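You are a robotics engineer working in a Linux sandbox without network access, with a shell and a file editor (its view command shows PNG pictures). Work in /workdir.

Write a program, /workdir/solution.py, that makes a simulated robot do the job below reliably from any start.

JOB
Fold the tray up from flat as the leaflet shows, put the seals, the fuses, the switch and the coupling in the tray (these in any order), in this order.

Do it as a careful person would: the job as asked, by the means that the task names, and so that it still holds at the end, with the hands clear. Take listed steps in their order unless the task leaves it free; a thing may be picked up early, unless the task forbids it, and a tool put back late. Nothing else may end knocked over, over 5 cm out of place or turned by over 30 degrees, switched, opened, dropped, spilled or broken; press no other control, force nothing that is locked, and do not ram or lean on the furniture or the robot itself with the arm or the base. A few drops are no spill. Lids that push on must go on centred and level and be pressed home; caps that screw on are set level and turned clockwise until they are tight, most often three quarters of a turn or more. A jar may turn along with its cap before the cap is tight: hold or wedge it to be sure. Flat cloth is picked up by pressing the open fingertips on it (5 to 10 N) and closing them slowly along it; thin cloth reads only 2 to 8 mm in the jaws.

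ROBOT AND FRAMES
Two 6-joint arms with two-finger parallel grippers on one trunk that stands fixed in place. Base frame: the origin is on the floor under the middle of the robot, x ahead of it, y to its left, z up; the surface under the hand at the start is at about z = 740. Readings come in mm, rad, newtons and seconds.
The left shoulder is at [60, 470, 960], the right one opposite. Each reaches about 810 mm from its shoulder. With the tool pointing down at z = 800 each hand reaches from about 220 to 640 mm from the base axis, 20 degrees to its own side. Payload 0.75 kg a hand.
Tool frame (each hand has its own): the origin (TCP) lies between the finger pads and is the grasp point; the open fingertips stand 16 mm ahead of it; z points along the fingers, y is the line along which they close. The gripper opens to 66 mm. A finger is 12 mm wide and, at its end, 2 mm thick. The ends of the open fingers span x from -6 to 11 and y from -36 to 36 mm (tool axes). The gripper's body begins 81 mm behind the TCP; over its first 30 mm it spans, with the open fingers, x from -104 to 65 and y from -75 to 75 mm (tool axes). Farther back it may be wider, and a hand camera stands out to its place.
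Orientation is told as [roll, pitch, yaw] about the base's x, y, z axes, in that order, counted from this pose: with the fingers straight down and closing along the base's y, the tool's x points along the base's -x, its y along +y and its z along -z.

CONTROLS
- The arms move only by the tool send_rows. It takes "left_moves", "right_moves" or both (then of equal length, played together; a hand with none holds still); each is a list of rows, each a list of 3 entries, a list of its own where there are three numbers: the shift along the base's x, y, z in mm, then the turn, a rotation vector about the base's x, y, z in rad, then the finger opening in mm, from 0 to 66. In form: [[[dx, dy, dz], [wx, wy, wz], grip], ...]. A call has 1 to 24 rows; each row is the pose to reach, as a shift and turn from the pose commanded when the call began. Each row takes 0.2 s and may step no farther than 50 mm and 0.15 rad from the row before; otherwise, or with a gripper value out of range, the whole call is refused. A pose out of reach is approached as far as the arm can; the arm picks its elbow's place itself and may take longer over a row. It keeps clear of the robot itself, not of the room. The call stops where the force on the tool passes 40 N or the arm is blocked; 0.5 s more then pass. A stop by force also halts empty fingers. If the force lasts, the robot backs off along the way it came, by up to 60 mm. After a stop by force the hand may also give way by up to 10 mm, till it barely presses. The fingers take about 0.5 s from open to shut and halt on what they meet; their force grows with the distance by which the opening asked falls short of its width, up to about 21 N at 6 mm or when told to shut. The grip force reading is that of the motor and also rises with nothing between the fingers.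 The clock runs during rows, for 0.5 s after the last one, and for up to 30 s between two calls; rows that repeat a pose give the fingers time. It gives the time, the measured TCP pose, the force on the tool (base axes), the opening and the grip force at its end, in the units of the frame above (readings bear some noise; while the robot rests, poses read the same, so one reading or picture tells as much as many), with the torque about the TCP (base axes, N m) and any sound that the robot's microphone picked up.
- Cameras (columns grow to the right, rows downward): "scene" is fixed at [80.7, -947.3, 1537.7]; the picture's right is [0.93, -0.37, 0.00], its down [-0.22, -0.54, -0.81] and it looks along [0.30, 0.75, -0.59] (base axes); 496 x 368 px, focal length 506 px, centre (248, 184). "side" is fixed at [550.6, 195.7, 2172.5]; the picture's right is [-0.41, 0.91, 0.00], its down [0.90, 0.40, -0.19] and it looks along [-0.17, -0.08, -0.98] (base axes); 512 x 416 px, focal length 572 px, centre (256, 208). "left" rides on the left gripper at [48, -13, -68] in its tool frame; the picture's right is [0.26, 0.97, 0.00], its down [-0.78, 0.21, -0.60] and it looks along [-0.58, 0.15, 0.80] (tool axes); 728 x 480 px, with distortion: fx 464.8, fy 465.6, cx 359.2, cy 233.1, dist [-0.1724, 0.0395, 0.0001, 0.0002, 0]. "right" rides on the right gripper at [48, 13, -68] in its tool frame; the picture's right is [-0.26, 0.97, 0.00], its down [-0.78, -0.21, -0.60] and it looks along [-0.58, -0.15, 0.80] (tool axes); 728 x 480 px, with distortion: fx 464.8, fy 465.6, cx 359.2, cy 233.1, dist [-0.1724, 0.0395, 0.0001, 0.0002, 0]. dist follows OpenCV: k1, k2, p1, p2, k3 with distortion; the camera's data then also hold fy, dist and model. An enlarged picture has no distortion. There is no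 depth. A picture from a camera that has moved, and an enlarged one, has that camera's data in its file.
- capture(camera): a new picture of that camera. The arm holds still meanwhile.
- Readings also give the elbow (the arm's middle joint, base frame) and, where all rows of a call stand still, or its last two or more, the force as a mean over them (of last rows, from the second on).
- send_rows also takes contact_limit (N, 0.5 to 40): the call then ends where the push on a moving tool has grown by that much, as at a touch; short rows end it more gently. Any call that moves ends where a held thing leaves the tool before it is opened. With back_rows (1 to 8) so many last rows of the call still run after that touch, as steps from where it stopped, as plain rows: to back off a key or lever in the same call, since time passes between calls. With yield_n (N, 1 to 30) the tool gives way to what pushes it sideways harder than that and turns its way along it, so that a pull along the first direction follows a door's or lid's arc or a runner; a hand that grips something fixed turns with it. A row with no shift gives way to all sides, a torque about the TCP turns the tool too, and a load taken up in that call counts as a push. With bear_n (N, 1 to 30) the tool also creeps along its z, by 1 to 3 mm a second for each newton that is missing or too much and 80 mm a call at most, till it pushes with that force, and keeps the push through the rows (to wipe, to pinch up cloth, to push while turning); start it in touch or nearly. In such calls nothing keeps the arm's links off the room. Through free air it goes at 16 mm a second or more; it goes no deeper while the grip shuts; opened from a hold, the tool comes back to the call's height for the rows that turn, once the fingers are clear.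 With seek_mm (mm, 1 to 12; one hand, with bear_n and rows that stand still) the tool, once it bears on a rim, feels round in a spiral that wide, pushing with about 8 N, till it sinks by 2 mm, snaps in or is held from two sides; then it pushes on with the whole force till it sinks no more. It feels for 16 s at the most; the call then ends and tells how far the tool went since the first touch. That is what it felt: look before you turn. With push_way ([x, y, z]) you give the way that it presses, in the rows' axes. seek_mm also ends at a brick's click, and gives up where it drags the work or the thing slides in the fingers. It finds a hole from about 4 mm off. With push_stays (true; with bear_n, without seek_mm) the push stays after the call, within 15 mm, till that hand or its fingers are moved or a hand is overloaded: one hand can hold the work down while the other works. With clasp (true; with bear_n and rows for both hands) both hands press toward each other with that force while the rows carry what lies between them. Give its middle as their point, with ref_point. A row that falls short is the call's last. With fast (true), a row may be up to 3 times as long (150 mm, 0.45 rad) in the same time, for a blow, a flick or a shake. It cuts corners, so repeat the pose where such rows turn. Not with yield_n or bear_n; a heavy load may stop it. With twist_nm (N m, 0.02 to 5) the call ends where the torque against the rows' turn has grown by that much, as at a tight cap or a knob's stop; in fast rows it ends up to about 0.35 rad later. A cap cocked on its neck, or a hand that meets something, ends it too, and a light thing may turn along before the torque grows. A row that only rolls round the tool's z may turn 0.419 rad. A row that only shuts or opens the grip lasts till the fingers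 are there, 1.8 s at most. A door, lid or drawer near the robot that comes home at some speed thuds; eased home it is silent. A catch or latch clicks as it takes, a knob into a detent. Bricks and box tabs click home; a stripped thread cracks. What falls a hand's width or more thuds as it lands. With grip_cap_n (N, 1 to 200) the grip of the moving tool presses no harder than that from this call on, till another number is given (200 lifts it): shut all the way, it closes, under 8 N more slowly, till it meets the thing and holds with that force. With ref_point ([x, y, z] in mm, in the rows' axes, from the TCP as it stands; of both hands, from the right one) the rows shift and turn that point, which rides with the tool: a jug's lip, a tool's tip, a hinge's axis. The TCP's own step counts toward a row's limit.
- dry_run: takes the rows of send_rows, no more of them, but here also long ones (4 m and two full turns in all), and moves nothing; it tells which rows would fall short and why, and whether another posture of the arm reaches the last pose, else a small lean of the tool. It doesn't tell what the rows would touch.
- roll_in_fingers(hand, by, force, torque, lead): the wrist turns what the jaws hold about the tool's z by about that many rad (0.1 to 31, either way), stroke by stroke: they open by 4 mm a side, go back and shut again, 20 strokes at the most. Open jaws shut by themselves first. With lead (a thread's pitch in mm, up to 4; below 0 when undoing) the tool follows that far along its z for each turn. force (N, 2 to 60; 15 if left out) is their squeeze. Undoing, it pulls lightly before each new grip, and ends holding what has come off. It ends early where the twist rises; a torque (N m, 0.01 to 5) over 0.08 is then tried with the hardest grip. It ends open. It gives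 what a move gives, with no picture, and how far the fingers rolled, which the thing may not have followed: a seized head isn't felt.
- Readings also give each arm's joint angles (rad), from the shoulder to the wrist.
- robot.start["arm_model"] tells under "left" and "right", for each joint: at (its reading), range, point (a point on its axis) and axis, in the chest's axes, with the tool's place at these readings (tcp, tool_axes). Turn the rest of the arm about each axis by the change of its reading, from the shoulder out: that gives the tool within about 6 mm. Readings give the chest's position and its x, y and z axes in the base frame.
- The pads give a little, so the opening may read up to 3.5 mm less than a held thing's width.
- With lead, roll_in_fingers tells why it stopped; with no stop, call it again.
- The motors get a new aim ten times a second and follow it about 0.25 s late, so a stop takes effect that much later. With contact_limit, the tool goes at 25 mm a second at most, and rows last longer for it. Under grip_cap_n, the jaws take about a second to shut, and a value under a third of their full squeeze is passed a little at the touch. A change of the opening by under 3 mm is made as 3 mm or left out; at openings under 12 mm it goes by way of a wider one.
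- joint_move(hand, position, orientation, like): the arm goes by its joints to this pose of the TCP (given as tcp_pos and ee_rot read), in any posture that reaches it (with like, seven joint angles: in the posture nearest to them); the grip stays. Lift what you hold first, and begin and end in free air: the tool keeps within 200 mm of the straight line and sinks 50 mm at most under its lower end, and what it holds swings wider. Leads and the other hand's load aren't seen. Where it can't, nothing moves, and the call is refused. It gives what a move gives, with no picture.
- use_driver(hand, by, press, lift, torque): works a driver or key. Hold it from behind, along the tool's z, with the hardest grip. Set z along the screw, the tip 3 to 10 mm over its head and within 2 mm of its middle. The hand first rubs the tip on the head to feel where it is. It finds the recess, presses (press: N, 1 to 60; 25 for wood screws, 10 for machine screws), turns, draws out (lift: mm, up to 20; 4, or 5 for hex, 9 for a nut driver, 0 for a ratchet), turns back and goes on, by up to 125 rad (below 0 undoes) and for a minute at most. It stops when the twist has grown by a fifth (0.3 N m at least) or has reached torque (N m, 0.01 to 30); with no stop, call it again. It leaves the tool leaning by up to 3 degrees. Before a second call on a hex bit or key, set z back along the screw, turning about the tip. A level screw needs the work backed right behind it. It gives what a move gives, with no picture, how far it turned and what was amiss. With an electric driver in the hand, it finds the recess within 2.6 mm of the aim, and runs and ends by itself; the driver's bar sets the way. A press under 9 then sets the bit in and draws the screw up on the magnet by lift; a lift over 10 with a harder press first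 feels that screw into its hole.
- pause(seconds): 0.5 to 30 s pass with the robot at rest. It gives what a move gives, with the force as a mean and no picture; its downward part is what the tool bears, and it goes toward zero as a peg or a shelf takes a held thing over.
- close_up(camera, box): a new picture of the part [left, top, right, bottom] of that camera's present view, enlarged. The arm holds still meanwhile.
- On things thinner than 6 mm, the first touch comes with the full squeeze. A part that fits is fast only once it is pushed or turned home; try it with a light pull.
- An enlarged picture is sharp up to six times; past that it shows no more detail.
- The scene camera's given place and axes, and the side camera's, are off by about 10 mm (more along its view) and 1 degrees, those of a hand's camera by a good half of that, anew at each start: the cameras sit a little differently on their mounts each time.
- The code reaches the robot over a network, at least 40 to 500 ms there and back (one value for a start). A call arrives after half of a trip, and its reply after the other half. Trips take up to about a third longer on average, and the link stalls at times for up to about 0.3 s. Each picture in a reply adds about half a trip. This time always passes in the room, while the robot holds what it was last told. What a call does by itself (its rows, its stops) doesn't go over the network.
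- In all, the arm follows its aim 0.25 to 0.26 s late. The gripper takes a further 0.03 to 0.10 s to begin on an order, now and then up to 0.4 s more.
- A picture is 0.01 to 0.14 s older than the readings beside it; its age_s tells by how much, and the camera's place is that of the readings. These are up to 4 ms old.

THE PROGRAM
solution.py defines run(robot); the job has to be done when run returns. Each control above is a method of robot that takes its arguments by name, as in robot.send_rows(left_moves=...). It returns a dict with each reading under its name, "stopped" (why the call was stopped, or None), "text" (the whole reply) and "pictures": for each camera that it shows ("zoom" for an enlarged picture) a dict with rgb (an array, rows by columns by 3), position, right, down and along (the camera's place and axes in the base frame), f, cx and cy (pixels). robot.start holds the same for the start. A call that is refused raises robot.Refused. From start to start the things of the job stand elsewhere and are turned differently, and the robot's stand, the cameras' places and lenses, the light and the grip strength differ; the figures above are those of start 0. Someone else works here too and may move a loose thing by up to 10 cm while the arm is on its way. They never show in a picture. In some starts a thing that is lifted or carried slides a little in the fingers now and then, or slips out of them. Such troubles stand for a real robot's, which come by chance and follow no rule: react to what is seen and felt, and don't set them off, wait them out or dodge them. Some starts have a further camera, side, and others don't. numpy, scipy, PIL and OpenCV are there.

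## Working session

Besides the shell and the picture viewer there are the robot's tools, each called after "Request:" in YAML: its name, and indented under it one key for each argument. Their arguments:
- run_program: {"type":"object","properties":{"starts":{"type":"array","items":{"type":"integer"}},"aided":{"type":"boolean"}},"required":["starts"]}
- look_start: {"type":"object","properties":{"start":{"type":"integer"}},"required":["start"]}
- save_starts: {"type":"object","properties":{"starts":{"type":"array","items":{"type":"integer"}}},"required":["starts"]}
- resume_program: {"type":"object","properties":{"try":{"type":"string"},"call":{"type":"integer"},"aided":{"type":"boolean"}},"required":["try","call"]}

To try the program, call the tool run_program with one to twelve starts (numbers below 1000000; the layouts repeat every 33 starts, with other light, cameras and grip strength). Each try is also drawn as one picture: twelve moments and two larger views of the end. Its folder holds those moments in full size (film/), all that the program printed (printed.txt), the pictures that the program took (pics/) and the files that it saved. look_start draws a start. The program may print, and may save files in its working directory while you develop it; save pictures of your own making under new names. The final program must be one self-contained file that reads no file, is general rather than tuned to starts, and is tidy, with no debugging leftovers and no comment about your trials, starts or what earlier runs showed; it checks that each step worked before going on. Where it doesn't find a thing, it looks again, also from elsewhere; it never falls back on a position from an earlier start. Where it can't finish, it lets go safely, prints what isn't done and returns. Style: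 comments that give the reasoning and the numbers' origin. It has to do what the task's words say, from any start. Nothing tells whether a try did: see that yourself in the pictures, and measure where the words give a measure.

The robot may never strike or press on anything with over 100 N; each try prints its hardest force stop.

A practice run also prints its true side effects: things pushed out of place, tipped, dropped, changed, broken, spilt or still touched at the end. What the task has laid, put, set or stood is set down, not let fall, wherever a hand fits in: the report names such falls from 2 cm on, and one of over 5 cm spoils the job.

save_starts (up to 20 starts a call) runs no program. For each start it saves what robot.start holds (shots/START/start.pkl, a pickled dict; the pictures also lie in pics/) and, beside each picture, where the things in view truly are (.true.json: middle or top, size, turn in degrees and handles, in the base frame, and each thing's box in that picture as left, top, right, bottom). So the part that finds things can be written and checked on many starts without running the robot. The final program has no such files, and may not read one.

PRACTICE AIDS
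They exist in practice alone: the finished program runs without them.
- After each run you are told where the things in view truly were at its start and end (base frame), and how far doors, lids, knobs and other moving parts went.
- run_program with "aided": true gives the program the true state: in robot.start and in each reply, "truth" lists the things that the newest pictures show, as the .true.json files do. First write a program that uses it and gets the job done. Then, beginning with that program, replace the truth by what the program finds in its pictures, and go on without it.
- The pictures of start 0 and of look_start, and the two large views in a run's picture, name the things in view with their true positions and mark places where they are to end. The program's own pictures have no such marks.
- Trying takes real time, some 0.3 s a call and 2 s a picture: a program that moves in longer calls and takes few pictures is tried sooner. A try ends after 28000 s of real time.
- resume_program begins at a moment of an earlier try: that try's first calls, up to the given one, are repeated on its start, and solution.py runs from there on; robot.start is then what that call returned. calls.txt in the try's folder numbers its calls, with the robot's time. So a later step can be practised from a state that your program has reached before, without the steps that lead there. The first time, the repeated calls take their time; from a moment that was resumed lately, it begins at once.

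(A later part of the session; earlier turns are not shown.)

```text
truly, at the start (base frame, mm): tray middle [411.0, -79.0, 741.0], turned -90.0 degrees; seals middle [314.0, 186.0, 751.0], turned -134.0 degrees; tray inside top [415.0, -79.0, 743.0], turned -90.0 degrees; fuses middle [548.0, -260.0, 750.0], turned -157.0 degrees; switch middle [495.0, 145.0, 752.0], turned -74.0 degrees; coupling middle [394.0, -505.0, 755.0], turned -45.0 degrees; tray left front ear middle [320.0, 56.0, 741.0], turned to 0.0 degrees (shut 90.0, open 0.0); tray left wall top middle [411.0, 86.0, 741.0], turned to 0.0 degrees (shut 90.0, open 0.0); tray left outer wall middle [411.0, 56.0, 741.0], turned to 0.0 degrees (shut 90.0, open 0.0); tray left inner wall middle [411.0, 116.0, 741.0], turned to 0.0 degrees (shut 90.0, open 0.0); tray front wall middle [318.0, -79.0, 741.0], turned to 0.0 degrees (shut 90.0, open 0.0); tray left back ear middle [503.0, 56.0, 741.0], turned to 0.0 degrees (shut 90.0, open 0.0); tray right inner wall middle [412.0, -273.0, 741.0], turned to 0.0 degrees (shut 90.0, open 0.0); tray right wall top middle [412.0, -244.0, 741.0], turned to 0.0 degrees (shut 90.0, open 0.0); tray right outer wall middle [412.0, -214.0, 741.0], turned to 0.0 degrees (shut 90.0, open 0.0); tray right front ear middle [320.0, -213.0, 741.0], turned to 0.0 degrees (shut 90.0, open 0.0)
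truly, at the end (base frame, mm): tray middle [380.0, -5.0, 741.0], turned -92.0 degrees; seals middle [381.0, 43.0, 754.0], turned 178.0 degrees; tray inside top [384.0, -5.0, 743.0], turned -92.0 degrees; fuses middle [403.0, -60.0, 753.0], turned 178.0 degrees; switch middle [397.0, -10.0, 755.0], turned -1.0 degrees; coupling middle [349.0, -60.0, 758.0], turned -48.0 degrees; tray right wall top middle [377.0, -110.0, 795.0], turned to 89.7 degrees (shut 90.0, open 0.0); tray right front ear middle [340.0, -109.0, 767.0], turned to 89.6 degrees (shut 90.0, open 0.0); tray left wall top middle [384.0, 101.0, 795.0], turned to 89.0 degrees (shut 90.0, open 0.0); tray right outer wall middle [377.0, -113.0, 768.0], turned to 89.5 degrees (shut 90.0, open 0.0); tray left front ear middle [347.0, 102.0, 767.0], turned to 89.6 degrees (shut 90.0, open 0.0); tray right inner wall middle [377.0, -106.0, 768.0], turned to 89.5 degrees (shut 90.0, open 0.0); tray left outer wall middle [384.0, 104.0, 768.0], turned to 89.5 degrees (shut 90.0, open 0.0); tray right back ear middle [414.0, -111.0, 767.0], turned to 89.6 degrees (shut 90.0, open 0.0); tray left inner wall middle [383.0, 97.0, 769.0], turned to 90.2 degrees (shut 90.0, open 0.0); tray left back ear middle [421.0, 99.0, 767.0], turned to 89.6 degrees (shut 90.0, open 0.0)
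truly, parts that move: tray left front ear turns from 90 (shut) to 0 (open) degrees: 0 at the start, -69.2 to 162.7 on the way, 89.6 at the end; tray left wall top turns from 90 (shut) to 0 (open) degrees: 0 at the start, 0 to 89.1 on the way, 89 at the end; tray left outer wall turns from 90 (shut) to 0 (open) degrees: 0 at the start, 0 to 90.5 on the way, 89.5 at the end; tray left inner wall turns from 90 (shut) to 0 (open) degrees: 0 at the start, 0 to 109.1 on the way, 90.2 at the end; tray front wall turns from 90 (shut) to 0 (open) degrees: 0 at the start, -2.9 to 158.4 on the way, 89.8 at the end; tray left back ear turns from 90 (shut) to 0 (open) degrees: 0 at the start, -68.3 to 159.5 on the way, 89.6 at the end; tray right inner wall turns from 90 (shut) to 0 (open) degrees: 0 at the start, 0 to 109.2 on the way, 89.5 at the end; tray right wall top turns from 90 (shut) to 0 (open) degrees: 0 at the start, 0 to 90.1 on the way, 89.7 at the end
The tray is folded, and the four parts lie in it.

start 204: the program ran to its end; ended at 1218 s after 564 calls; force stops 1, the hardest at 40 N; side effects: none; picture: runs/083_start204/film.png
truly, at the start (base frame, mm): tray middle [406.0, -120.0, 741.0], turned -115.0 degrees; seals middle [350.0, 174.0, 751.0], turned -68.0 degrees; tray inside top [409.0, -122.0, 743.0], turned -115.0 degrees; fuses middle [572.0, -252.0, 750.0], turned -65.0 degrees; switch middle [550.0, 310.0, 752.0], turned -70.0 degrees; coupling middle [429.0, -392.0, 755.0], turned -20.0 degrees; tray left front ear middle [378.0, 40.0, 741.0], turned to 0.0 degrees (shut 90.0, open 0.0); tray left inner wall middle [486.0, 56.0, 741.0], turned to 0.0 degrees (shut 90.0, open 0.0); tray left wall top middle [474.0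, 30.0, 741.0], turned to 0.0 degrees (shut 90.0, open 0.0); tray left outer wall middle [462.0, 3.0, 741.0], turned to 0.0 degrees (shut 90.0, open 0.0); tray front wall middle [321.0, -82.0, 741.0], turned to 0.0 degrees (shut 90.0, open 0.0); tray right wall top middle [337.0, -270.0, 741.0], turned to 0.0 degrees (shut 90.0, open 0.0); tray right outer wall middle [350.0, -243.0, 741.0], turned to 0.0 degrees (shut 90.0, open 0.0); tray right inner wall middle [325.0, -297.0, 741.0], turned to 0.0 degrees (shut 90.0, open 0.0); tray right front ear middle [267.0, -204.0, 741.0], turned to 0.0 degrees (shut 90.0, open 0.0); tray right back ear middle [434.0, -281.0, 741.0], turned to 0.0 degrees (shut 90.0, open 0.0)
truly, at the end (base frame, mm): tray middle [383.0, 2.0, 741.0], turned -91.0 degrees; seals middle [387.0, 48.0, 754.0], turned 0.0 degrees; tray inside top [387.0, 2.0, 743.0], turned -91.0 degrees; fuses middle [404.0, -52.0, 753.0], turned 1.0 degrees; switch middle [369.0, -4.0, 755.0], turned 179.0 degrees; coupling middle [353.0, -53.0, 758.0], turned -19.0 degrees; tray left wall top middle [384.0, 107.0, 795.0], turned to 89.1 degrees (shut 90.0, open 0.0); tray right wall top middle [382.0, -103.0, 794.0], turned to 91.3 degrees (shut 90.0, open 0.0); tray left front ear middle [347.0, 107.0, 767.0], turned to 89.6 degrees (shut 90.0, open 0.0); tray left outer wall middle [384.0, 110.0, 768.0], turned to 89.5 degrees (shut 90.0, open 0.0); tray right front ear middle [345.0, -103.0, 767.0], turned to 89.6 degrees (shut 90.0, open 0.0); tray left inner wall middle [384.0, 103.0, 769.0], turned to 90.1 degrees (shut 90.0, open 0.0); tray right outer wall middle [382.0, -107.0, 768.0], turned to 89.5 degrees (shut 90.0, open 0.0); tray right inner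 wall middle [383.0, -100.0, 768.0], turned to 87.9 degrees (shut 90.0, open 0.0); tray left back ear middle [422.0, 107.0, 767.0], turned to 89.6 degrees (shut 90.0, open 0.0); tray right back ear middle [420.0, -104.0, 767.0], turned to 89.6 degrees (shut 90.0, open 0.0)
truly, parts that move: tray left front ear turns from 90 (shut) to 0 (open) degrees: 0 at the start, -64.1 to 162.7 on the way, 89.6 at the end; tray left inner wall turns from 90 (shut) to 0 (open) degrees: 0 at the start, 0 to 109.6 on the way, 90.1 at the end; tray left wall top turns from 90 (shut) to 0 (open) degrees: 0 at the start, 0 to 90.3 on the way, 89.1 at the end; tray left outer wall turns from 90 (shut) to 0 (open) degrees: 0 at the start, 0 to 90.5 on the way, 89.5 at the end; tray front wall turns from 90 (shut) to 0 (open) degrees: 0 at the start, 0 to 157.3 on the way, 89.6 at the end; tray right wall top turns from 90 (shut) to 0 (open) degrees: 0 at the start, 0 to 91.3 on the way, 91.3 at the end; tray right outer wall turns from 90 (shut) to 0 (open) degrees: 0 at the start, 0 to 90.5 on the way, 89.5 at the end; tray right inner wall turns from 90 (shut) to 0 (open) degrees: 0 at the start, 0 to 109.5 on the way, 87.9 at the end
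While trying to lift a long wall: stopped in row 10 (left hand): the force on the tool passed its limit at 40 N (the readings are from after the stop); the commanded pose is now the measured one
The tray is folded, and the four parts lie in it.

start 205: the program ran to its end; ended at 1205 s after 527 calls; force stops 0; side effects: none; picture: runs/083_start205/film.png
truly, at the start (base frame, mm): tray middle [509.0, 65.0, 741.0], turned -97.0 degrees; seals middle [320.0, 360.0, 751.0], turned 140.0 degrees; tray inside top [513.0, 64.0, 743.0], turned -97.0 degrees; fuses middle [399.0, -297.0, 750.0], turned -136.0 degrees; switch middle [491.0, 448.0, 752.0], turned -87.0 degrees; coupling middle [622.0, -264.0, 755.0], turned -29.0 degrees; tray left front ear middle [435.0, 210.0, 741.0], turned to 0.0 degrees (shut 90.0, open 0.0); tray front wall middle [417.0, 76.0, 741.0], turned to 0.0 degrees (shut 90.0, open 0.0); tray right front ear middle [401.0, -57.0, 741.0], turned to 0.0 degrees (shut 90.0, open 0.0); tray left outer wall middle [527.0, 198.0, 741.0], turned to 0.0 degrees (shut 90.0, open 0.0); tray left wall top middle [530.0, 228.0, 741.0], turned to 0.0 degrees (shut 90.0, open 0.0); tray right outer wall middle [492.0, -69.0, 741.0], turned to 0.0 degrees (shut 90.0, open 0.0); tray right wall top middle [489.0, -99.0, 741.0], turned to 0.0 degrees (shut 90.0, open 0.0); tray right inner wall middle [485.0, -128.0, 741.0], turned to 0.0 degrees (shut 90.0, open 0.0); tray left inner wall middle [534.0, 257.0, 741.0], turned to 0.0 degrees (shut 90.0, open 0.0); tray left back ear middle [618.0, 186.0, 741.0], turned to 0.0 degrees (shut 90.0, open 0.0)
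truly, at the end (base frame, mm): tray middle [388.0, -1.0, 741.0], turned -90.0 degrees; seals middle [393.0, 46.0, 754.0], turned 180.0 degrees; tray inside top [392.0, -1.0, 743.0], turned -90.0 degrees; fuses middle [411.0, -56.0, 753.0], turned 180.0 degrees; switch middle [375.0, -7.0, 755.0], turned 179.0 degrees; coupling middle [358.0, -55.0, 758.0], turned -31.0 degrees; tray right wall top middle [388.0, -106.0, 794.0], turned to 90.5 degrees (shut 90.0, open 0.0); tray left wall top middle [389.0, 104.0, 795.0], turned to 90.2 degrees (shut 90.0, open 0.0); tray right front ear middle [350.0, -106.0, 767.0], turned to 89.6 degrees (shut 90.0, open 0.0); tray left front ear middle [352.0, 104.0, 767.0], turned to 89.6 degrees (shut 90.0, open 0.0); tray right outer wall middle [388.0, -110.0, 768.0], turned to 89.5 degrees (shut 90.0, open 0.0); tray left outer wall middle [389.0, 107.0, 768.0], turned to 89.5 degrees (shut 90.0, open 0.0); tray right inner wall middle [388.0, -102.0, 768.0], turned to 88.7 degrees (shut 90.0, open 0.0); tray left inner wall middle [389.0, 100.0, 768.0], turned to 89.0 degrees (shut 90.0, open 0.0); tray right back ear middle [425.0, -106.0, 767.0], turned to 89.6 degrees (shut 90.0, open 0.0); tray left back ear middle [426.0, 104.0, 767.0], turned to 89.6 degrees (shut 90.0, open 0.0)
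truly, parts that move: tray left front ear turns from 90 (shut) to 0 (open) degrees: 0 at the start, -68.9 to 161.3 on the way, 89.6 at the end; tray front wall turns from 90 (shut) to 0 (open) degrees: 0 at the start, -0.4 to 158.9 on the way, 89.4 at the end; tray right front ear turns from 90 (shut) to 0 (open) degrees: 0 at the start, -71.1 to 160.8 on the way, 89.6 at the end; tray left outer wall turns from 90 (shut) to 0 (open) degrees: 0 at the start, 0 to 90.5 on the way, 89.5 at the end; tray left wall top turns from 90 (shut) to 0 (open) degrees: 0 at the start, 0 to 90.2 on the way, 90.2 at the end; tray right outer wall turns from 90 (shut) to 0 (open) degrees: 0 at the start, 0 to 90.5 on the way, 89.5 at the end; tray right wall top turns from 90 (shut) to 0 (open) degrees: 0 at the start, 0 to 90.5 on the way, 90.5 at the end; tray right inner wall turns from 90 (shut) to 0 (open) degrees: 0 at the start, 0 to 109.6 on the way, 88.7 at the end
The tray is folded, and the four parts lie in it.

start 206: the program ran to its end; ended at 1365 s after 569 calls; force stops 0; side effects: none; picture: runs/083_start206/film.png
truly, at the start (base frame, mm): tray middle [437.0, -7.0, 741.0], turned -110.0 degrees; seals middle [487.0, 282.0, 751.0], turned 161.0 degrees; tray inside top [441.0, -9.0, 743.0], turned -110.0 degrees; fuses middle [518.0, -246.0, 750.0], turned 8.0 degrees; switch middle [380.0, 268.0, 752.0], turned 39.0 degrees; coupling middle [412.0, -318.0, 755.0], turned 88.0 degrees; tray left front ear middle [395.0, 150.0, 741.0], turned to 0.0 degrees (shut 90.0, open 0.0); tray front wall middle [349.0, 24.0, 741.0], turned to 0.0 degrees (shut 90.0, open 0.0); tray right front ear middle [305.0, -104.0, 741.0], turned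 to 0.0 degrees (shut 90.0, open 0.0); tray left outer wall middle [482.0, 120.0, 741.0], turned to 0.0 degrees (shut 90.0, open 0.0); tray right wall top middle [382.0, -163.0, 741.0], turned to 0.0 degrees (shut 90.0, open 0.0); tray right inner wall middle [372.0, -191.0, 741.0], turned to 0.0 degrees (shut 90.0, open 0.0); tray right outer wall middle [392.0, -135.0, 741.0], turned to 0.0 degrees (shut 90.0, open 0.0); tray left wall top middle [492.0, 148.0, 741.0], turned to 0.0 degrees (shut 90.0, open 0.0); tray left inner wall middle [502.0, 176.0, 741.0], turned to 0.0 degrees (shut 90.0, open 0.0); tray right back ear middle [478.0, -165.0, 741.0], turned to 0.0 degrees (shut 90.0, open 0.0)
truly, at the end (base frame, mm): tray middle [406.0, -4.0, 741.0], turned -91.0 degrees; seals middle [411.0, 44.0, 754.0], turned 179.0 degrees; tray inside top [410.0, -4.0, 743.0], turned -91.0 degrees; fuses middle [428.0, -59.0, 753.0], turned 0.0 degrees; switch middle [388.0, -11.0, 755.0], turned 177.0 degrees; coupling middle [376.0, -59.0, 758.0], turned 88.0 degrees; tray right wall top middle [404.0, -109.0, 795.0], turned to 89.3 degrees (shut 90.0, open 0.0); tray left wall top middle [407.0, 101.0, 795.0], turned to 90.3 degrees (shut 90.0, open 0.0); tray right front ear middle [367.0, -109.0, 767.0], turned to 89.6 degrees (shut 90.0, open 0.0); tray left front ear middle [370.0, 101.0, 767.0], turned to 89.6 degrees (shut 90.0, open 0.0); tray right outer wall middle [404.0, -113.0, 768.0], turned to 89.5 degrees (shut 90.0, open 0.0); tray left outer wall middle [407.0, 104.0, 768.0], turned to 89.5 degrees (shut 90.0, open 0.0); tray right inner wall middle [404.0, -106.0, 769.0], turned to 90.0 degrees (shut 90.0, open 0.0); tray left inner wall middle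 [407.0, 97.0, 768.0], turned to 88.9 degrees (shut 90.0, open 0.0); tray right back ear middle [441.0, -110.0, 766.0], turned to 89.6 degrees (shut 90.0, open 0.0); tray left back ear middle [444.0, 100.0, 766.0], turned to 89.6 degrees (shut 90.0, open 0.0)
truly, parts that move: tray left front ear turns from 90 (shut) to 0 (open) degrees: 0 at the start, -69 to 162.1 on the way, 89.6 at the end; tray front wall turns from 90 (shut) to 0 (open) degrees: 0 at the start, -0.2 to 158.6 on the way, 89.6 at the end; tray right front ear turns from 90 (shut) to 0 (open) degrees: 0 at the start, -70 to 162.4 on the way, 89.6 at the end; tray left outer wall turns from 90 (shut) to 0 (open) degrees: 0 at the start, 0 to 90.5 on the way, 89.5 at the end; tray right wall top turns from 90 (shut) to 0 (open) degrees: 0 at the start, 0 to 89.5 on the way, 89.3 at the end; tray right inner wall turns from 90 (shut) to 0 (open) degrees: 0 at the start, 0 to 109.7 on the way, 90 at the end; tray right outer wall turns from 90 (shut) to 0 (open) degrees: 0 at the start, 0 to 90.5 on the way, 89.5 at the end; tray left wall top turns from 90 (shut) to 0 (open) degrees: 0 at the start, 0 to 90.3 on the way, 90.3 at the end
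The tray is folded, and the four parts lie in it.

start 207: the program ran to its end; ended at 1161 s after 521 calls; force stops 0; side effects: none; picture: runs/083_start207/film.png
truly, at the start (base frame, mm): tray middle [426.0, 129.0, 741.0], turned -109.0 degrees; seals middle [420.0, 408.0, 751.0], turned -102.0 degrees; tray inside top [429.0, 128.0, 743.0], turned -109.0 degrees; fuses middle [470.0, -237.0, 750.0], turned 162.0 degrees; switch middle [272.0, 302.0, 752.0], turned -90.0 degrees; coupling middle [307.0, -188.0, 755.0], turned -173.0 degrees; tray left front ear middle [381.0, 286.0, 741.0], turned to 0.0 degrees (shut 90.0, open 0.0); tray left outer wall middle [468.0, 257.0, 741.0], turned to 0.0 degrees (shut 90.0, open 0.0); tray left wall top middle [478.0, 285.0, 741.0], turned to 0.0 degrees (shut 90.0, open 0.0); tray left inner wall middle [487.0, 313.0, 741.0], turned to 0.0 degrees (shut 90.0, open 0.0); tray front wall middle [337.0, 158.0, 741.0], turned to 0.0 degrees (shut 90.0, open 0.0); tray left back ear middle [555.0, 227.0, 741.0], turned to 0.0 degrees (shut 90.0, open 0.0); tray right front ear middle [296.0, 31.0, 741.0], turned to 0.0 degrees (shut 90.0, open 0.0); tray back wall middle [514.0, 99.0, 741.0], turned to 0.0 degrees (shut 90.0, open 0.0); tray right inner wall middle [364.0, -55.0, 741.0], turned to 0.0 degrees (shut 90.0, open 0.0); tray right wall top middle [373.0, -27.0, 741.0], turned to 0.0 degrees (shut 90.0, open 0.0)
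truly, at the end (base frame, mm): tray middle [393.0, -2.0, 741.0], turned -91.0 degrees; seals middle [395.0, 46.0, 754.0], turned 179.0 degrees; tray inside top [397.0, -2.0, 743.0], turned -91.0 degrees; fuses middle [417.0, -57.0, 753.0], turned 179.0 degrees; switch middle [378.0, -7.0, 755.0], turned 178.0 degrees; coupling middle [362.0, -56.0, 758.0], turned -172.0 degrees; tray right wall top middle [391.0, -107.0, 795.0], turned to 89.7 degrees (shut 90.0, open 0.0); tray left wall top middle [395.0, 104.0, 795.0], turned to 89.9 degrees (shut 90.0, open 0.0); tray left front ear middle [358.0, 104.0, 767.0], turned to 89.6 degrees (shut 90.0, open 0.0); tray right front ear middle [354.0, -106.0, 767.0], turned to 89.6 degrees (shut 90.0, open 0.0); tray right outer wall middle [391.0, -110.0, 768.0], turned to 89.5 degrees (shut 90.0, open 0.0); tray left outer wall middle [395.0, 107.0, 768.0], turned to 89.5 degrees (shut 90.0, open 0.0); tray right inner wall middle [391.0, -103.0, 768.0], turned to 89.5 degrees (shut 90.0, open 0.0); tray left inner wall middle [395.0, 100.0, 768.0], turned to 89.4 degrees (shut 90.0, open 0.0); tray right back ear middle [428.0, -107.0, 767.0], turned to 89.6 degrees (shut 90.0, open 0.0); tray left back ear middle [432.0, 103.0, 767.0], turned to 89.6 degrees (shut 90.0, open 0.0)
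truly, parts that move: tray left front ear turns from 90 (shut) to 0 (open) degrees: 0 at the start, -68.2 to 162.5 on the way, 89.6 at the end; tray left outer wall turns from 90 (shut) to 0 (open) degrees: 0 at the start, 0 to 90.5 on the way, 89.5 at the end; tray left wall top turns from 90 (shut) to 0 (open) degrees: 0 at the start, 0 to 90.2 on the way, 89.9 at the end; tray left inner wall turns from 90 (shut) to 0 (open) degrees: 0 at the start, 0 to 110.3 on the way, 89.4 at the end; tray front wall turns from 90 (shut) to 0 (open) degrees: 0 at the start, -0.2 to 158.5 on the way, 90.2 at the end; tray left back ear turns from 90 (shut) to 0 (open) degrees: 0 at the start, -68.7 to 158.6 on the way, 89.6 at the end; tray right front ear turns from 90 (shut) to 0 (open) degrees: 0 at the start, -68.2 to 161.4 on the way, 89.6 at the end; tray back wall turns from 90 (shut) to 0 (open) degrees: 0 at the start, 0 to 158.1 on the way, 89.3 at the end
The tray is folded, and the four parts lie in it.

start 208: the program ran to its end; ended at 1178 s after 505 calls; force stops 0; side effects: none; picture: runs/083_start208/film.png
truly, at the start (base frame, mm): tray middle [418.0, -101.0, 741.0], turned 87.0 degrees; seals middle [436.0, 340.0, 751.0], turned 146.0 degrees; tray inside top [414.0, -101.0, 743.0], turned 87.0 degrees; fuses middle [600.0, -397.0, 750.0], turned -172.0 degrees; switch middle [341.0, 322.0, 752.0], turned 82.0 degrees; coupling middle [535.0, -285.0, 755.0], turned 2.0 degrees; tray left outer wall middle [410.0, -236.0, 741.0], turned to 0.0 degrees (shut 90.0, open 0.0); tray left back ear middle [319.0, -230.0, 741.0], turned to 0.0 degrees (shut 90.0, open 0.0); tray left wall top middle [409.0, -266.0, 741.0], turned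 to 0.0 degrees (shut 90.0, open 0.0); tray back wall middle [325.0, -96.0, 741.0], turned to 0.0 degrees (shut 90.0, open 0.0); tray left inner wall middle [407.0, -295.0, 741.0], turned to 0.0 degrees (shut 90.0, open 0.0); tray left front ear middle [502.0, -241.0, 741.0], turned to 0.0 degrees (shut 90.0, open 0.0); tray front wall middle [511.0, -107.0, 741.0], turned to 0.0 degrees (shut 90.0, open 0.0); tray right back ear middle [335.0, 39.0, 741.0], turned to 0.0 degrees (shut 90.0, open 0.0); tray right inner wall middle [430.0, 93.0, 741.0], turned to 0.0 degrees (shut 90.0, open 0.0); tray right wall top middle [428.0, 63.0, 741.0], turned to 0.0 degrees (shut 90.0, open 0.0)
truly, at the end (base frame, mm): tray middle [401.0, -4.0, 741.0], turned 89.0 degrees; seals middle [404.0, 43.0, 754.0], turned 179.0 degrees; tray inside top [397.0, -4.0, 743.0], turned 89.0 degrees; fuses middle [423.0, -58.0, 753.0], turned 179.0 degrees; switch middle [416.0, -10.0, 755.0], turned 0.0 degrees; coupling middle [374.0, -59.0, 758.0], turned 1.0 degrees; tray left wall top middle [400.0, -109.0, 794.0], turned to 90.6 degrees (shut 90.0, open 0.0); tray right wall top middle [403.0, 102.0, 795.0], turned to 90.3 degrees (shut 90.0, open 0.0); tray left back ear middle [363.0, -108.0, 767.0], turned to 89.6 degrees (shut 90.0, open 0.0); tray right back ear middle [366.0, 102.0, 767.0], turned to 89.6 degrees (shut 90.0, open 0.0); tray left outer wall middle [400.0, -112.0, 768.0], turned to 89.5 degrees (shut 90.0, open 0.0); tray right outer wall middle [403.0, 105.0, 768.0], turned to 89.5 degrees (shut 90.0, open 0.0); tray left inner wall middle [400.0, -105.0, 768.0], turned to 88.6 degrees (shut 90.0, open 0.0); tray right inner wall middle [403.0, 98.0, 768.0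], turned to 88.9 degrees (shut 90.0, open 0.0); tray left front ear middle [437.0, -109.0, 767.0], turned to 89.6 degrees (shut 90.0, open 0.0); tray right front ear middle [440.0, 101.0, 767.0], turned to 89.6 degrees (shut 90.0, open 0.0)
truly, parts that move: tray left outer wall turns from 90 (shut) to 0 (open) degrees: 0 at the start, 0 to 90.5 on the way, 89.5 at the end; tray left back ear turns from 90 (shut) to 0 (open) degrees: 0 at the start, -56.9 to 161.4 on the way, 89.6 at the end; tray left wall top turns from 90 (shut) to 0 (open) degrees: 0 at the start, 0 to 90.6 on the way, 90.6 at the end; tray back wall turns from 90 (shut) to 0 (open) degrees: 0 at the start, -0.1 to 155.1 on the way, 90 at the end; tray left inner wall turns from 90 (shut) to 0 (open) degrees: 0 at the start, 0 to 108.9 on the way, 88.6 at the end; tray left front ear turns from 90 (shut) to 0 (open) degrees: 0 at the start, -62.8 to 159 on the way, 89.6 at the end; tray front wall turns from 90 (shut) to 0 (open) degrees: 0 at the start, 0 to 157.8 on the way, 89.3 at the end; tray right back ear turns from 90 (shut) to 0 (open) degrees: 0 at the start, -56.9 to 162.4 on the way, 89.6 at the end
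The tray is folded, and the four parts lie in it.

start 209: the program ran to its end; ended at 1155 s after 529 calls; force stops 0; side effects: none; picture: runs/083_start209/film.png
truly, at the start (base frame, mm): tray middle [339.0, 9.0, 741.0], turned -121.0 degrees; seals middle [466.0, 466.0, 751.0], turned 127.0 degrees; tray inside top [343.0, 7.0, 743.0], turned -121.0 degrees; fuses middle [481.0, -242.0, 750.0], turned 68.0 degrees; switch middle [453.0, 372.0, 752.0], turned 146.0 degrees; coupling middle [349.0, -350.0, 755.0], turned 179.0 degrees; tray left front ear middle [329.0, 172.0, 741.0], turned to 0.0 degrees (shut 90.0, open 0.0); tray left wall top middle [424.0, 151.0, 741.0], turned to 0.0 degrees (shut 90.0, open 0.0); tray left inner wall middle [439.0, 176.0, 741.0], turned to 0.0 degrees (shut 90.0, open 0.0); tray left outer wall middle [408.0, 125.0, 741.0], turned to 0.0 degrees (shut 90.0, open 0.0); tray right back ear middle [349.0, -153.0, 741.0], turned to 0.0 degrees (shut 90.0, open 0.0); tray right outer wall middle [270.0, -107.0, 741.0], turned to 0.0 degrees (shut 90.0, open 0.0); tray right wall top middle [255.0, -132.0, 741.0], turned to 0.0 degrees (shut 90.0, open 0.0); tray back wall middle [419.0, -39.0, 741.0], turned to 0.0 degrees (shut 90.0, open 0.0); tray right inner wall middle [240.0, -158.0, 741.0], turned to 0.0 degrees (shut 90.0, open 0.0); tray left back ear middle [487.0, 78.0, 741.0], turned to 0.0 degrees (shut 90.0, open 0.0)
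truly, at the end (base frame, mm): tray middle [385.0, -1.0, 741.0], turned -91.0 degrees; seals middle [388.0, 46.0, 754.0], turned 179.0 degrees; tray inside top [389.0, -1.0, 743.0], turned -91.0 degrees; fuses middle [409.0, -58.0, 753.0], turned -1.0 degrees; switch middle [399.0, -8.0, 755.0], turned -1.0 degrees; coupling middle [354.0, -57.0, 758.0], turned 178.0 degrees; tray left wall top middle [386.0, 104.0, 794.0], turned to 90.8 degrees (shut 90.0, open 0.0); tray right wall top middle [383.0, -106.0, 795.0], turned to 89.2 degrees (shut 90.0, open 0.0); tray left front ear middle [349.0, 104.0, 767.0], turned to 89.6 degrees (shut 90.0, open 0.0); tray right front ear middle [346.0, -106.0, 767.0], turned to 89.6 degrees (shut 90.0, open 0.0); tray left outer wall middle [386.0, 107.0, 768.0], turned to 89.5 degrees (shut 90.0, open 0.0); tray right outer wall middle [383.0, -110.0, 768.0], turned to 89.5 degrees (shut 90.0, open 0.0); tray left inner wall middle [386.0, 100.0, 768.0], turned to 88.5 degrees (shut 90.0, open 0.0); tray right inner wall middle [383.0, -103.0, 769.0], turned to 90.1 degrees (shut 90.0, open 0.0); tray left back ear middle [423.0, 103.0, 767.0], turned to 89.6 degrees (shut 90.0, open 0.0); tray right back ear middle [421.0, -107.0, 767.0], turned to 89.6 degrees (shut 90.0, open 0.0)
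truly, parts that move: tray left front ear turns from 90 (shut) to 0 (open) degrees: 0 at the start, -46.3 to 162.8 on the way, 89.6 at the end; tray left wall top turns from 90 (shut) to 0 (open) degrees: 0 at the start, 0 to 90.8 on the way, 90.8 at the end; tray left inner wall turns from 90 (shut) to 0 (open) degrees: 0 at the start, 0 to 109.4 on the way, 88.5 at the end; tray left outer wall turns from 90 (shut) to 0 (open) degrees: 0 at the start, 0 to 90.5 on the way, 89.5 at the end; tray right back ear turns from 90 (shut) to 0 (open) degrees: 0 at the start, -67.5 to 161.2 on the way, 89.6 at the end; tray right outer wall turns from 90 (shut) to 0 (open) degrees: 0 at the start, 0 to 90.5 on the way, 89.5 at the end; tray right wall top turns from 90 (shut) to 0 (open) degrees: 0 at the start, 0 to 89.2 on the way, 89.2 at the end; tray back wall turns from 90 (shut) to 0 (open) degrees: 0 at the start, 0 to 157.7 on the way, 89.3 at the end
The tray is folded, and the four parts lie in it.

start 210: the program ran to its end; ended at 1116 s after 519 calls; force stops 0; side effects: none; picture: runs/083_start210/film.png
truly, at the start (base frame, mm): tray middle [332.0, 80.0, 741.0], turned 73.0 degrees; seals middle [339.0, 475.0, 751.0], turned 127.0 degrees; tray inside top [328.0, 81.0, 743.0], turned 73.0 degrees; fuses middle [474.0, -283.0, 750.0], turned 15.0 degrees; switch middle [237.0, 308.0, 752.0], turned 11.0 degrees; coupling middle [330.0, -196.0, 755.0], turned -117.0 degrees; tray right inner wall middle [389.0, 266.0, 741.0], turned to 0.0 degrees (shut 90.0, open 0.0); tray right wall top middle [381.0, 238.0, 741.0], turned to 0.0 degrees (shut 90.0, open 0.0); tray right outer wall middle [372.0, 209.0, 741.0], turned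 to 0.0 degrees (shut 90.0, open 0.0); tray right front ear middle [459.0, 182.0, 741.0], turned to 0.0 degrees (shut 90.0, open 0.0); tray left front ear middle [380.0, -76.0, 741.0], turned to 0.0 degrees (shut 90.0, open 0.0); tray right back ear middle [284.0, 235.0, 741.0], turned to 0.0 degrees (shut 90.0, open 0.0); tray left outer wall middle [293.0, -49.0, 741.0], turned to 0.0 degrees (shut 90.0, open 0.0); tray left wall top middle [284.0, -78.0, 741.0], turned to 0.0 degrees (shut 90.0, open 0.0); tray left inner wall middle [275.0, -106.0, 741.0], turned to 0.0 degrees (shut 90.0, open 0.0); tray front wall middle [421.0, 53.0, 741.0], turned to 0.0 degrees (shut 90.0, open 0.0)
truly, at the end (base frame, mm): tray middle [364.0, 10.0, 741.0], turned 85.0 degrees; seals middle [367.0, 57.0, 754.0], turned 175.0 degrees; tray inside top [360.0, 10.0, 743.0], turned 85.0 degrees; fuses middle [385.0, -47.0, 753.0], turned -5.0 degrees; switch middle [343.0, 5.0, 755.0], turned 172.0 degrees; coupling middle [328.0, -42.0, 758.0], turned -122.0 degrees; tray right wall top middle [373.0, 115.0, 795.0], turned to 88.2 degrees (shut 90.0, open 0.0); tray right back ear middle [336.0, 118.0, 766.0], turned to 89.6 degrees (shut 90.0, open 0.0); tray left wall top middle [355.0, -95.0, 794.0], turned to 91.2 degrees (shut 90.0, open 0.0); tray right outer wall middle [373.0, 118.0, 768.0], turned to 89.5 degrees (shut 90.0, open 0.0); tray right inner wall middle [373.0, 111.0, 769.0], turned to 91.0 degrees (shut 90.0, open 0.0); tray left outer wall middle [354.0, -98.0, 768.0], turned to 89.5 degrees (shut 90.0, open 0.0); tray left back ear middle [318.0, -91.0, 766.0], turned to 89.6 degrees (shut 90.0, open 0.0); tray left inner wall middle [355.0, -91.0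, 768.0], turned to 88.1 degrees (shut 90.0, open 0.0); tray right front ear middle [410.0, 112.0, 767.0], turned to 89.6 degrees (shut 90.0, open 0.0); tray left front ear middle [392.0, -98.0, 767.0], turned to 89.6 degrees (shut 90.0, open 0.0)
truly, parts that move: tray right inner wall turns from 90 (shut) to 0 (open) degrees: 0 at the start, 0 to 109.5 on the way, 91 at the end; tray right wall top turns from 90 (shut) to 0 (open) degrees: 0 at the start, 0 to 89.2 on the way, 88.2 at the end; tray right outer wall turns from 90 (shut) to 0 (open) degrees: 0 at the start, 0 to 90.5 on the way, 89.5 at the end; tray right front ear turns from 90 (shut) to 0 (open) degrees: 0 at the start, -64.8 to 159.6 on the way, 89.6 at the end; tray left front ear turns from 90 (shut) to 0 (open) degrees: 0 at the start, -70.8 to 160.9 on the way, 89.6 at the end; tray right back ear turns from 90 (shut) to 0 (open) degrees: 0 at the start, -70.1 to 161.4 on the way, 89.6 at the end; tray left outer wall turns from 90 (shut) to 0 (open) degrees: 0 at the start, 0 to 90.5 on the way, 89.5 at the end; tray left wall top turns from 90 (shut) to 0 (open) degrees: 0 at the start, 0 to 91.2 on the way, 91.2 at the end
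The tray is folded, and the four parts lie in it.

start 211: the program ran to its end; ended at 1251 s after 548 calls; force stops 0; side effects: none; picture: runs/083_start211/film.png
truly, at the start (base frame, mm): tray middle [477.0, 62.0, 741.0], turned -84.0 degrees; seals middle [382.0, 340.0, 751.0], turned 1.0 degrees; tray inside top [481.0, 63.0, 743.0], turned -84.0 degrees; fuses middle [617.0, -148.0, 750.0], turned -155.0 degrees; switch middle [642.0, 274.0, 752.0], turned -83.0 degrees; coupling middle [470.0, -267.0, 755.0], turned -61.0 degrees; tray left front ear middle [370.0, 186.0, 741.0], turned to 0.0 degrees (shut 90.0, open 0.0); tray front wall middle [384.0, 52.0, 741.0], turned to 0.0 degrees (shut 90.0, open 0.0); tray left outer wall middle [462.0, 197.0, 741.0], turned to 0.0 degrees (shut 90.0, open 0.0); tray left wall top middle [458.0, 226.0, 741.0], turned to 0.0 degrees (shut 90.0, open 0.0); tray left inner wall middle [455.0, 255.0, 741.0], turned to 0.0 degrees (shut 90.0, open 0.0); tray right front ear middle [400.0, -81.0, 741.0], turned to 0.0 degrees (shut 90.0, open 0.0); tray left back ear middle [553.0, 206.0, 741.0], turned to 0.0 degrees (shut 90.0, open 0.0); tray back wall middle [569.0, 73.0, 741.0], turned to 0.0 degrees (shut 90.0, open 0.0); tray right outer wall middle [492.0, -72.0, 741.0], turned to 0.0 degrees (shut 90.0, open 0.0); tray right wall top middle [495.0, -101.0, 741.0], turned to 0.0 degrees (shut 90.0, open 0.0)
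truly, at the end (base frame, mm): tray middle [422.0, -7.0, 741.0], turned -87.0 degrees; seals middle [420.0, 39.0, 754.0], turned 3.0 degrees; tray inside top [426.0, -7.0, 743.0], turned -87.0 degrees; fuses middle [445.0, -59.0, 753.0], turned -177.0 degrees; switch middle [431.0, -8.0, 755.0], turned 5.0 degrees; coupling middle [388.0, -64.0, 758.0], turned -57.0 degrees; tray right front ear middle [391.0, -114.0, 767.0], turned to 89.6 degrees (shut 90.0, open 0.0); tray right wall top middle [428.0, -112.0, 794.0], turned to 91.2 degrees (shut 90.0, open 0.0); tray left wall top middle [416.0, 98.0, 795.0], turned to 88.2 degrees (shut 90.0, open 0.0); tray right outer wall middle [428.0, -115.0, 768.0], turned to 89.5 degrees (shut 90.0, open 0.0); tray left front ear middle [379.0, 96.0, 767.0], turned to 89.6 degrees (shut 90.0, open 0.0); tray right inner wall middle [428.0, -108.0, 768.0], turned to 88.0 degrees (shut 90.0, open 0.0); tray left outer wall middle [416.0, 101.0, 768.0], turned to 89.5 degrees (shut 90.0, open 0.0); tray left inner wall middle [416.0, 94.0, 769.0], turned to 91.0 degrees (shut 90.0, open 0.0); tray right back ear middle [465.0, -110.0, 767.0], turned to 89.6 degrees (shut 90.0, open 0.0); tray left back ear middle [453.0, 100.0, 767.0], turned to 89.6 degrees (shut 90.0, open 0.0)
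truly, parts that move: tray left front ear turns from 90 (shut) to 0 (open) degrees: 0 at the start, -56.7 to 161.6 on the way, 89.6 at the end; tray front wall turns from 90 (shut) to 0 (open) degrees: 0 at the start, -0.9 to 155 on the way, 89.4 at the end; tray left outer wall turns from 90 (shut) to 0 (open) degrees: 0 at the start, 0 to 90.5 on the way, 89.5 at the end; tray left wall top turns from 90 (shut) to 0 (open) degrees: 0 at the start, 0 to 89.3 on the way, 88.2 at the end; tray left inner wall turns from 90 (shut) to 0 (open) degrees: 0 at the start, 0 to 109.3 on the way, 91 at the end; tray right front ear turns from 90 (shut) to 0 (open) degrees: 0 at the start, -56.7 to 161.8 on the way, 89.6 at the end; tray left back ear turns from 90 (shut) to 0 (open) degrees: 0 at the start, -66.9 to 159.9 on the way, 89.6 at the end; tray back wall turns from 90 (shut) to 0 (open) degrees: 0 at the start, 0 to 158.6 on the way, 89.3 at the end
While trying to lift a long wall: stopped in row 4 (left hand): the held thing left the tool; the commanded pose is now the measured one
The tray is folded, and the four parts lie in it.
```

```bash
cd /workdir && cmp solution.py clean_v1.py && echo same && wc solution.py && ls runs | tail -14 && grep -n -i -E "open\(|pickle|truth|imwrite|\.save|start [0-9]|trial|debug" solution.py | head -20
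```

```text
same
  2258  14918 112052 solution.py
082_start113
082_start123
083_start200
083_start201
083_start202
083_start203
083_start204
083_start205
083_start206
083_start207
083_start208
083_start209
083_start210
083_start211
```

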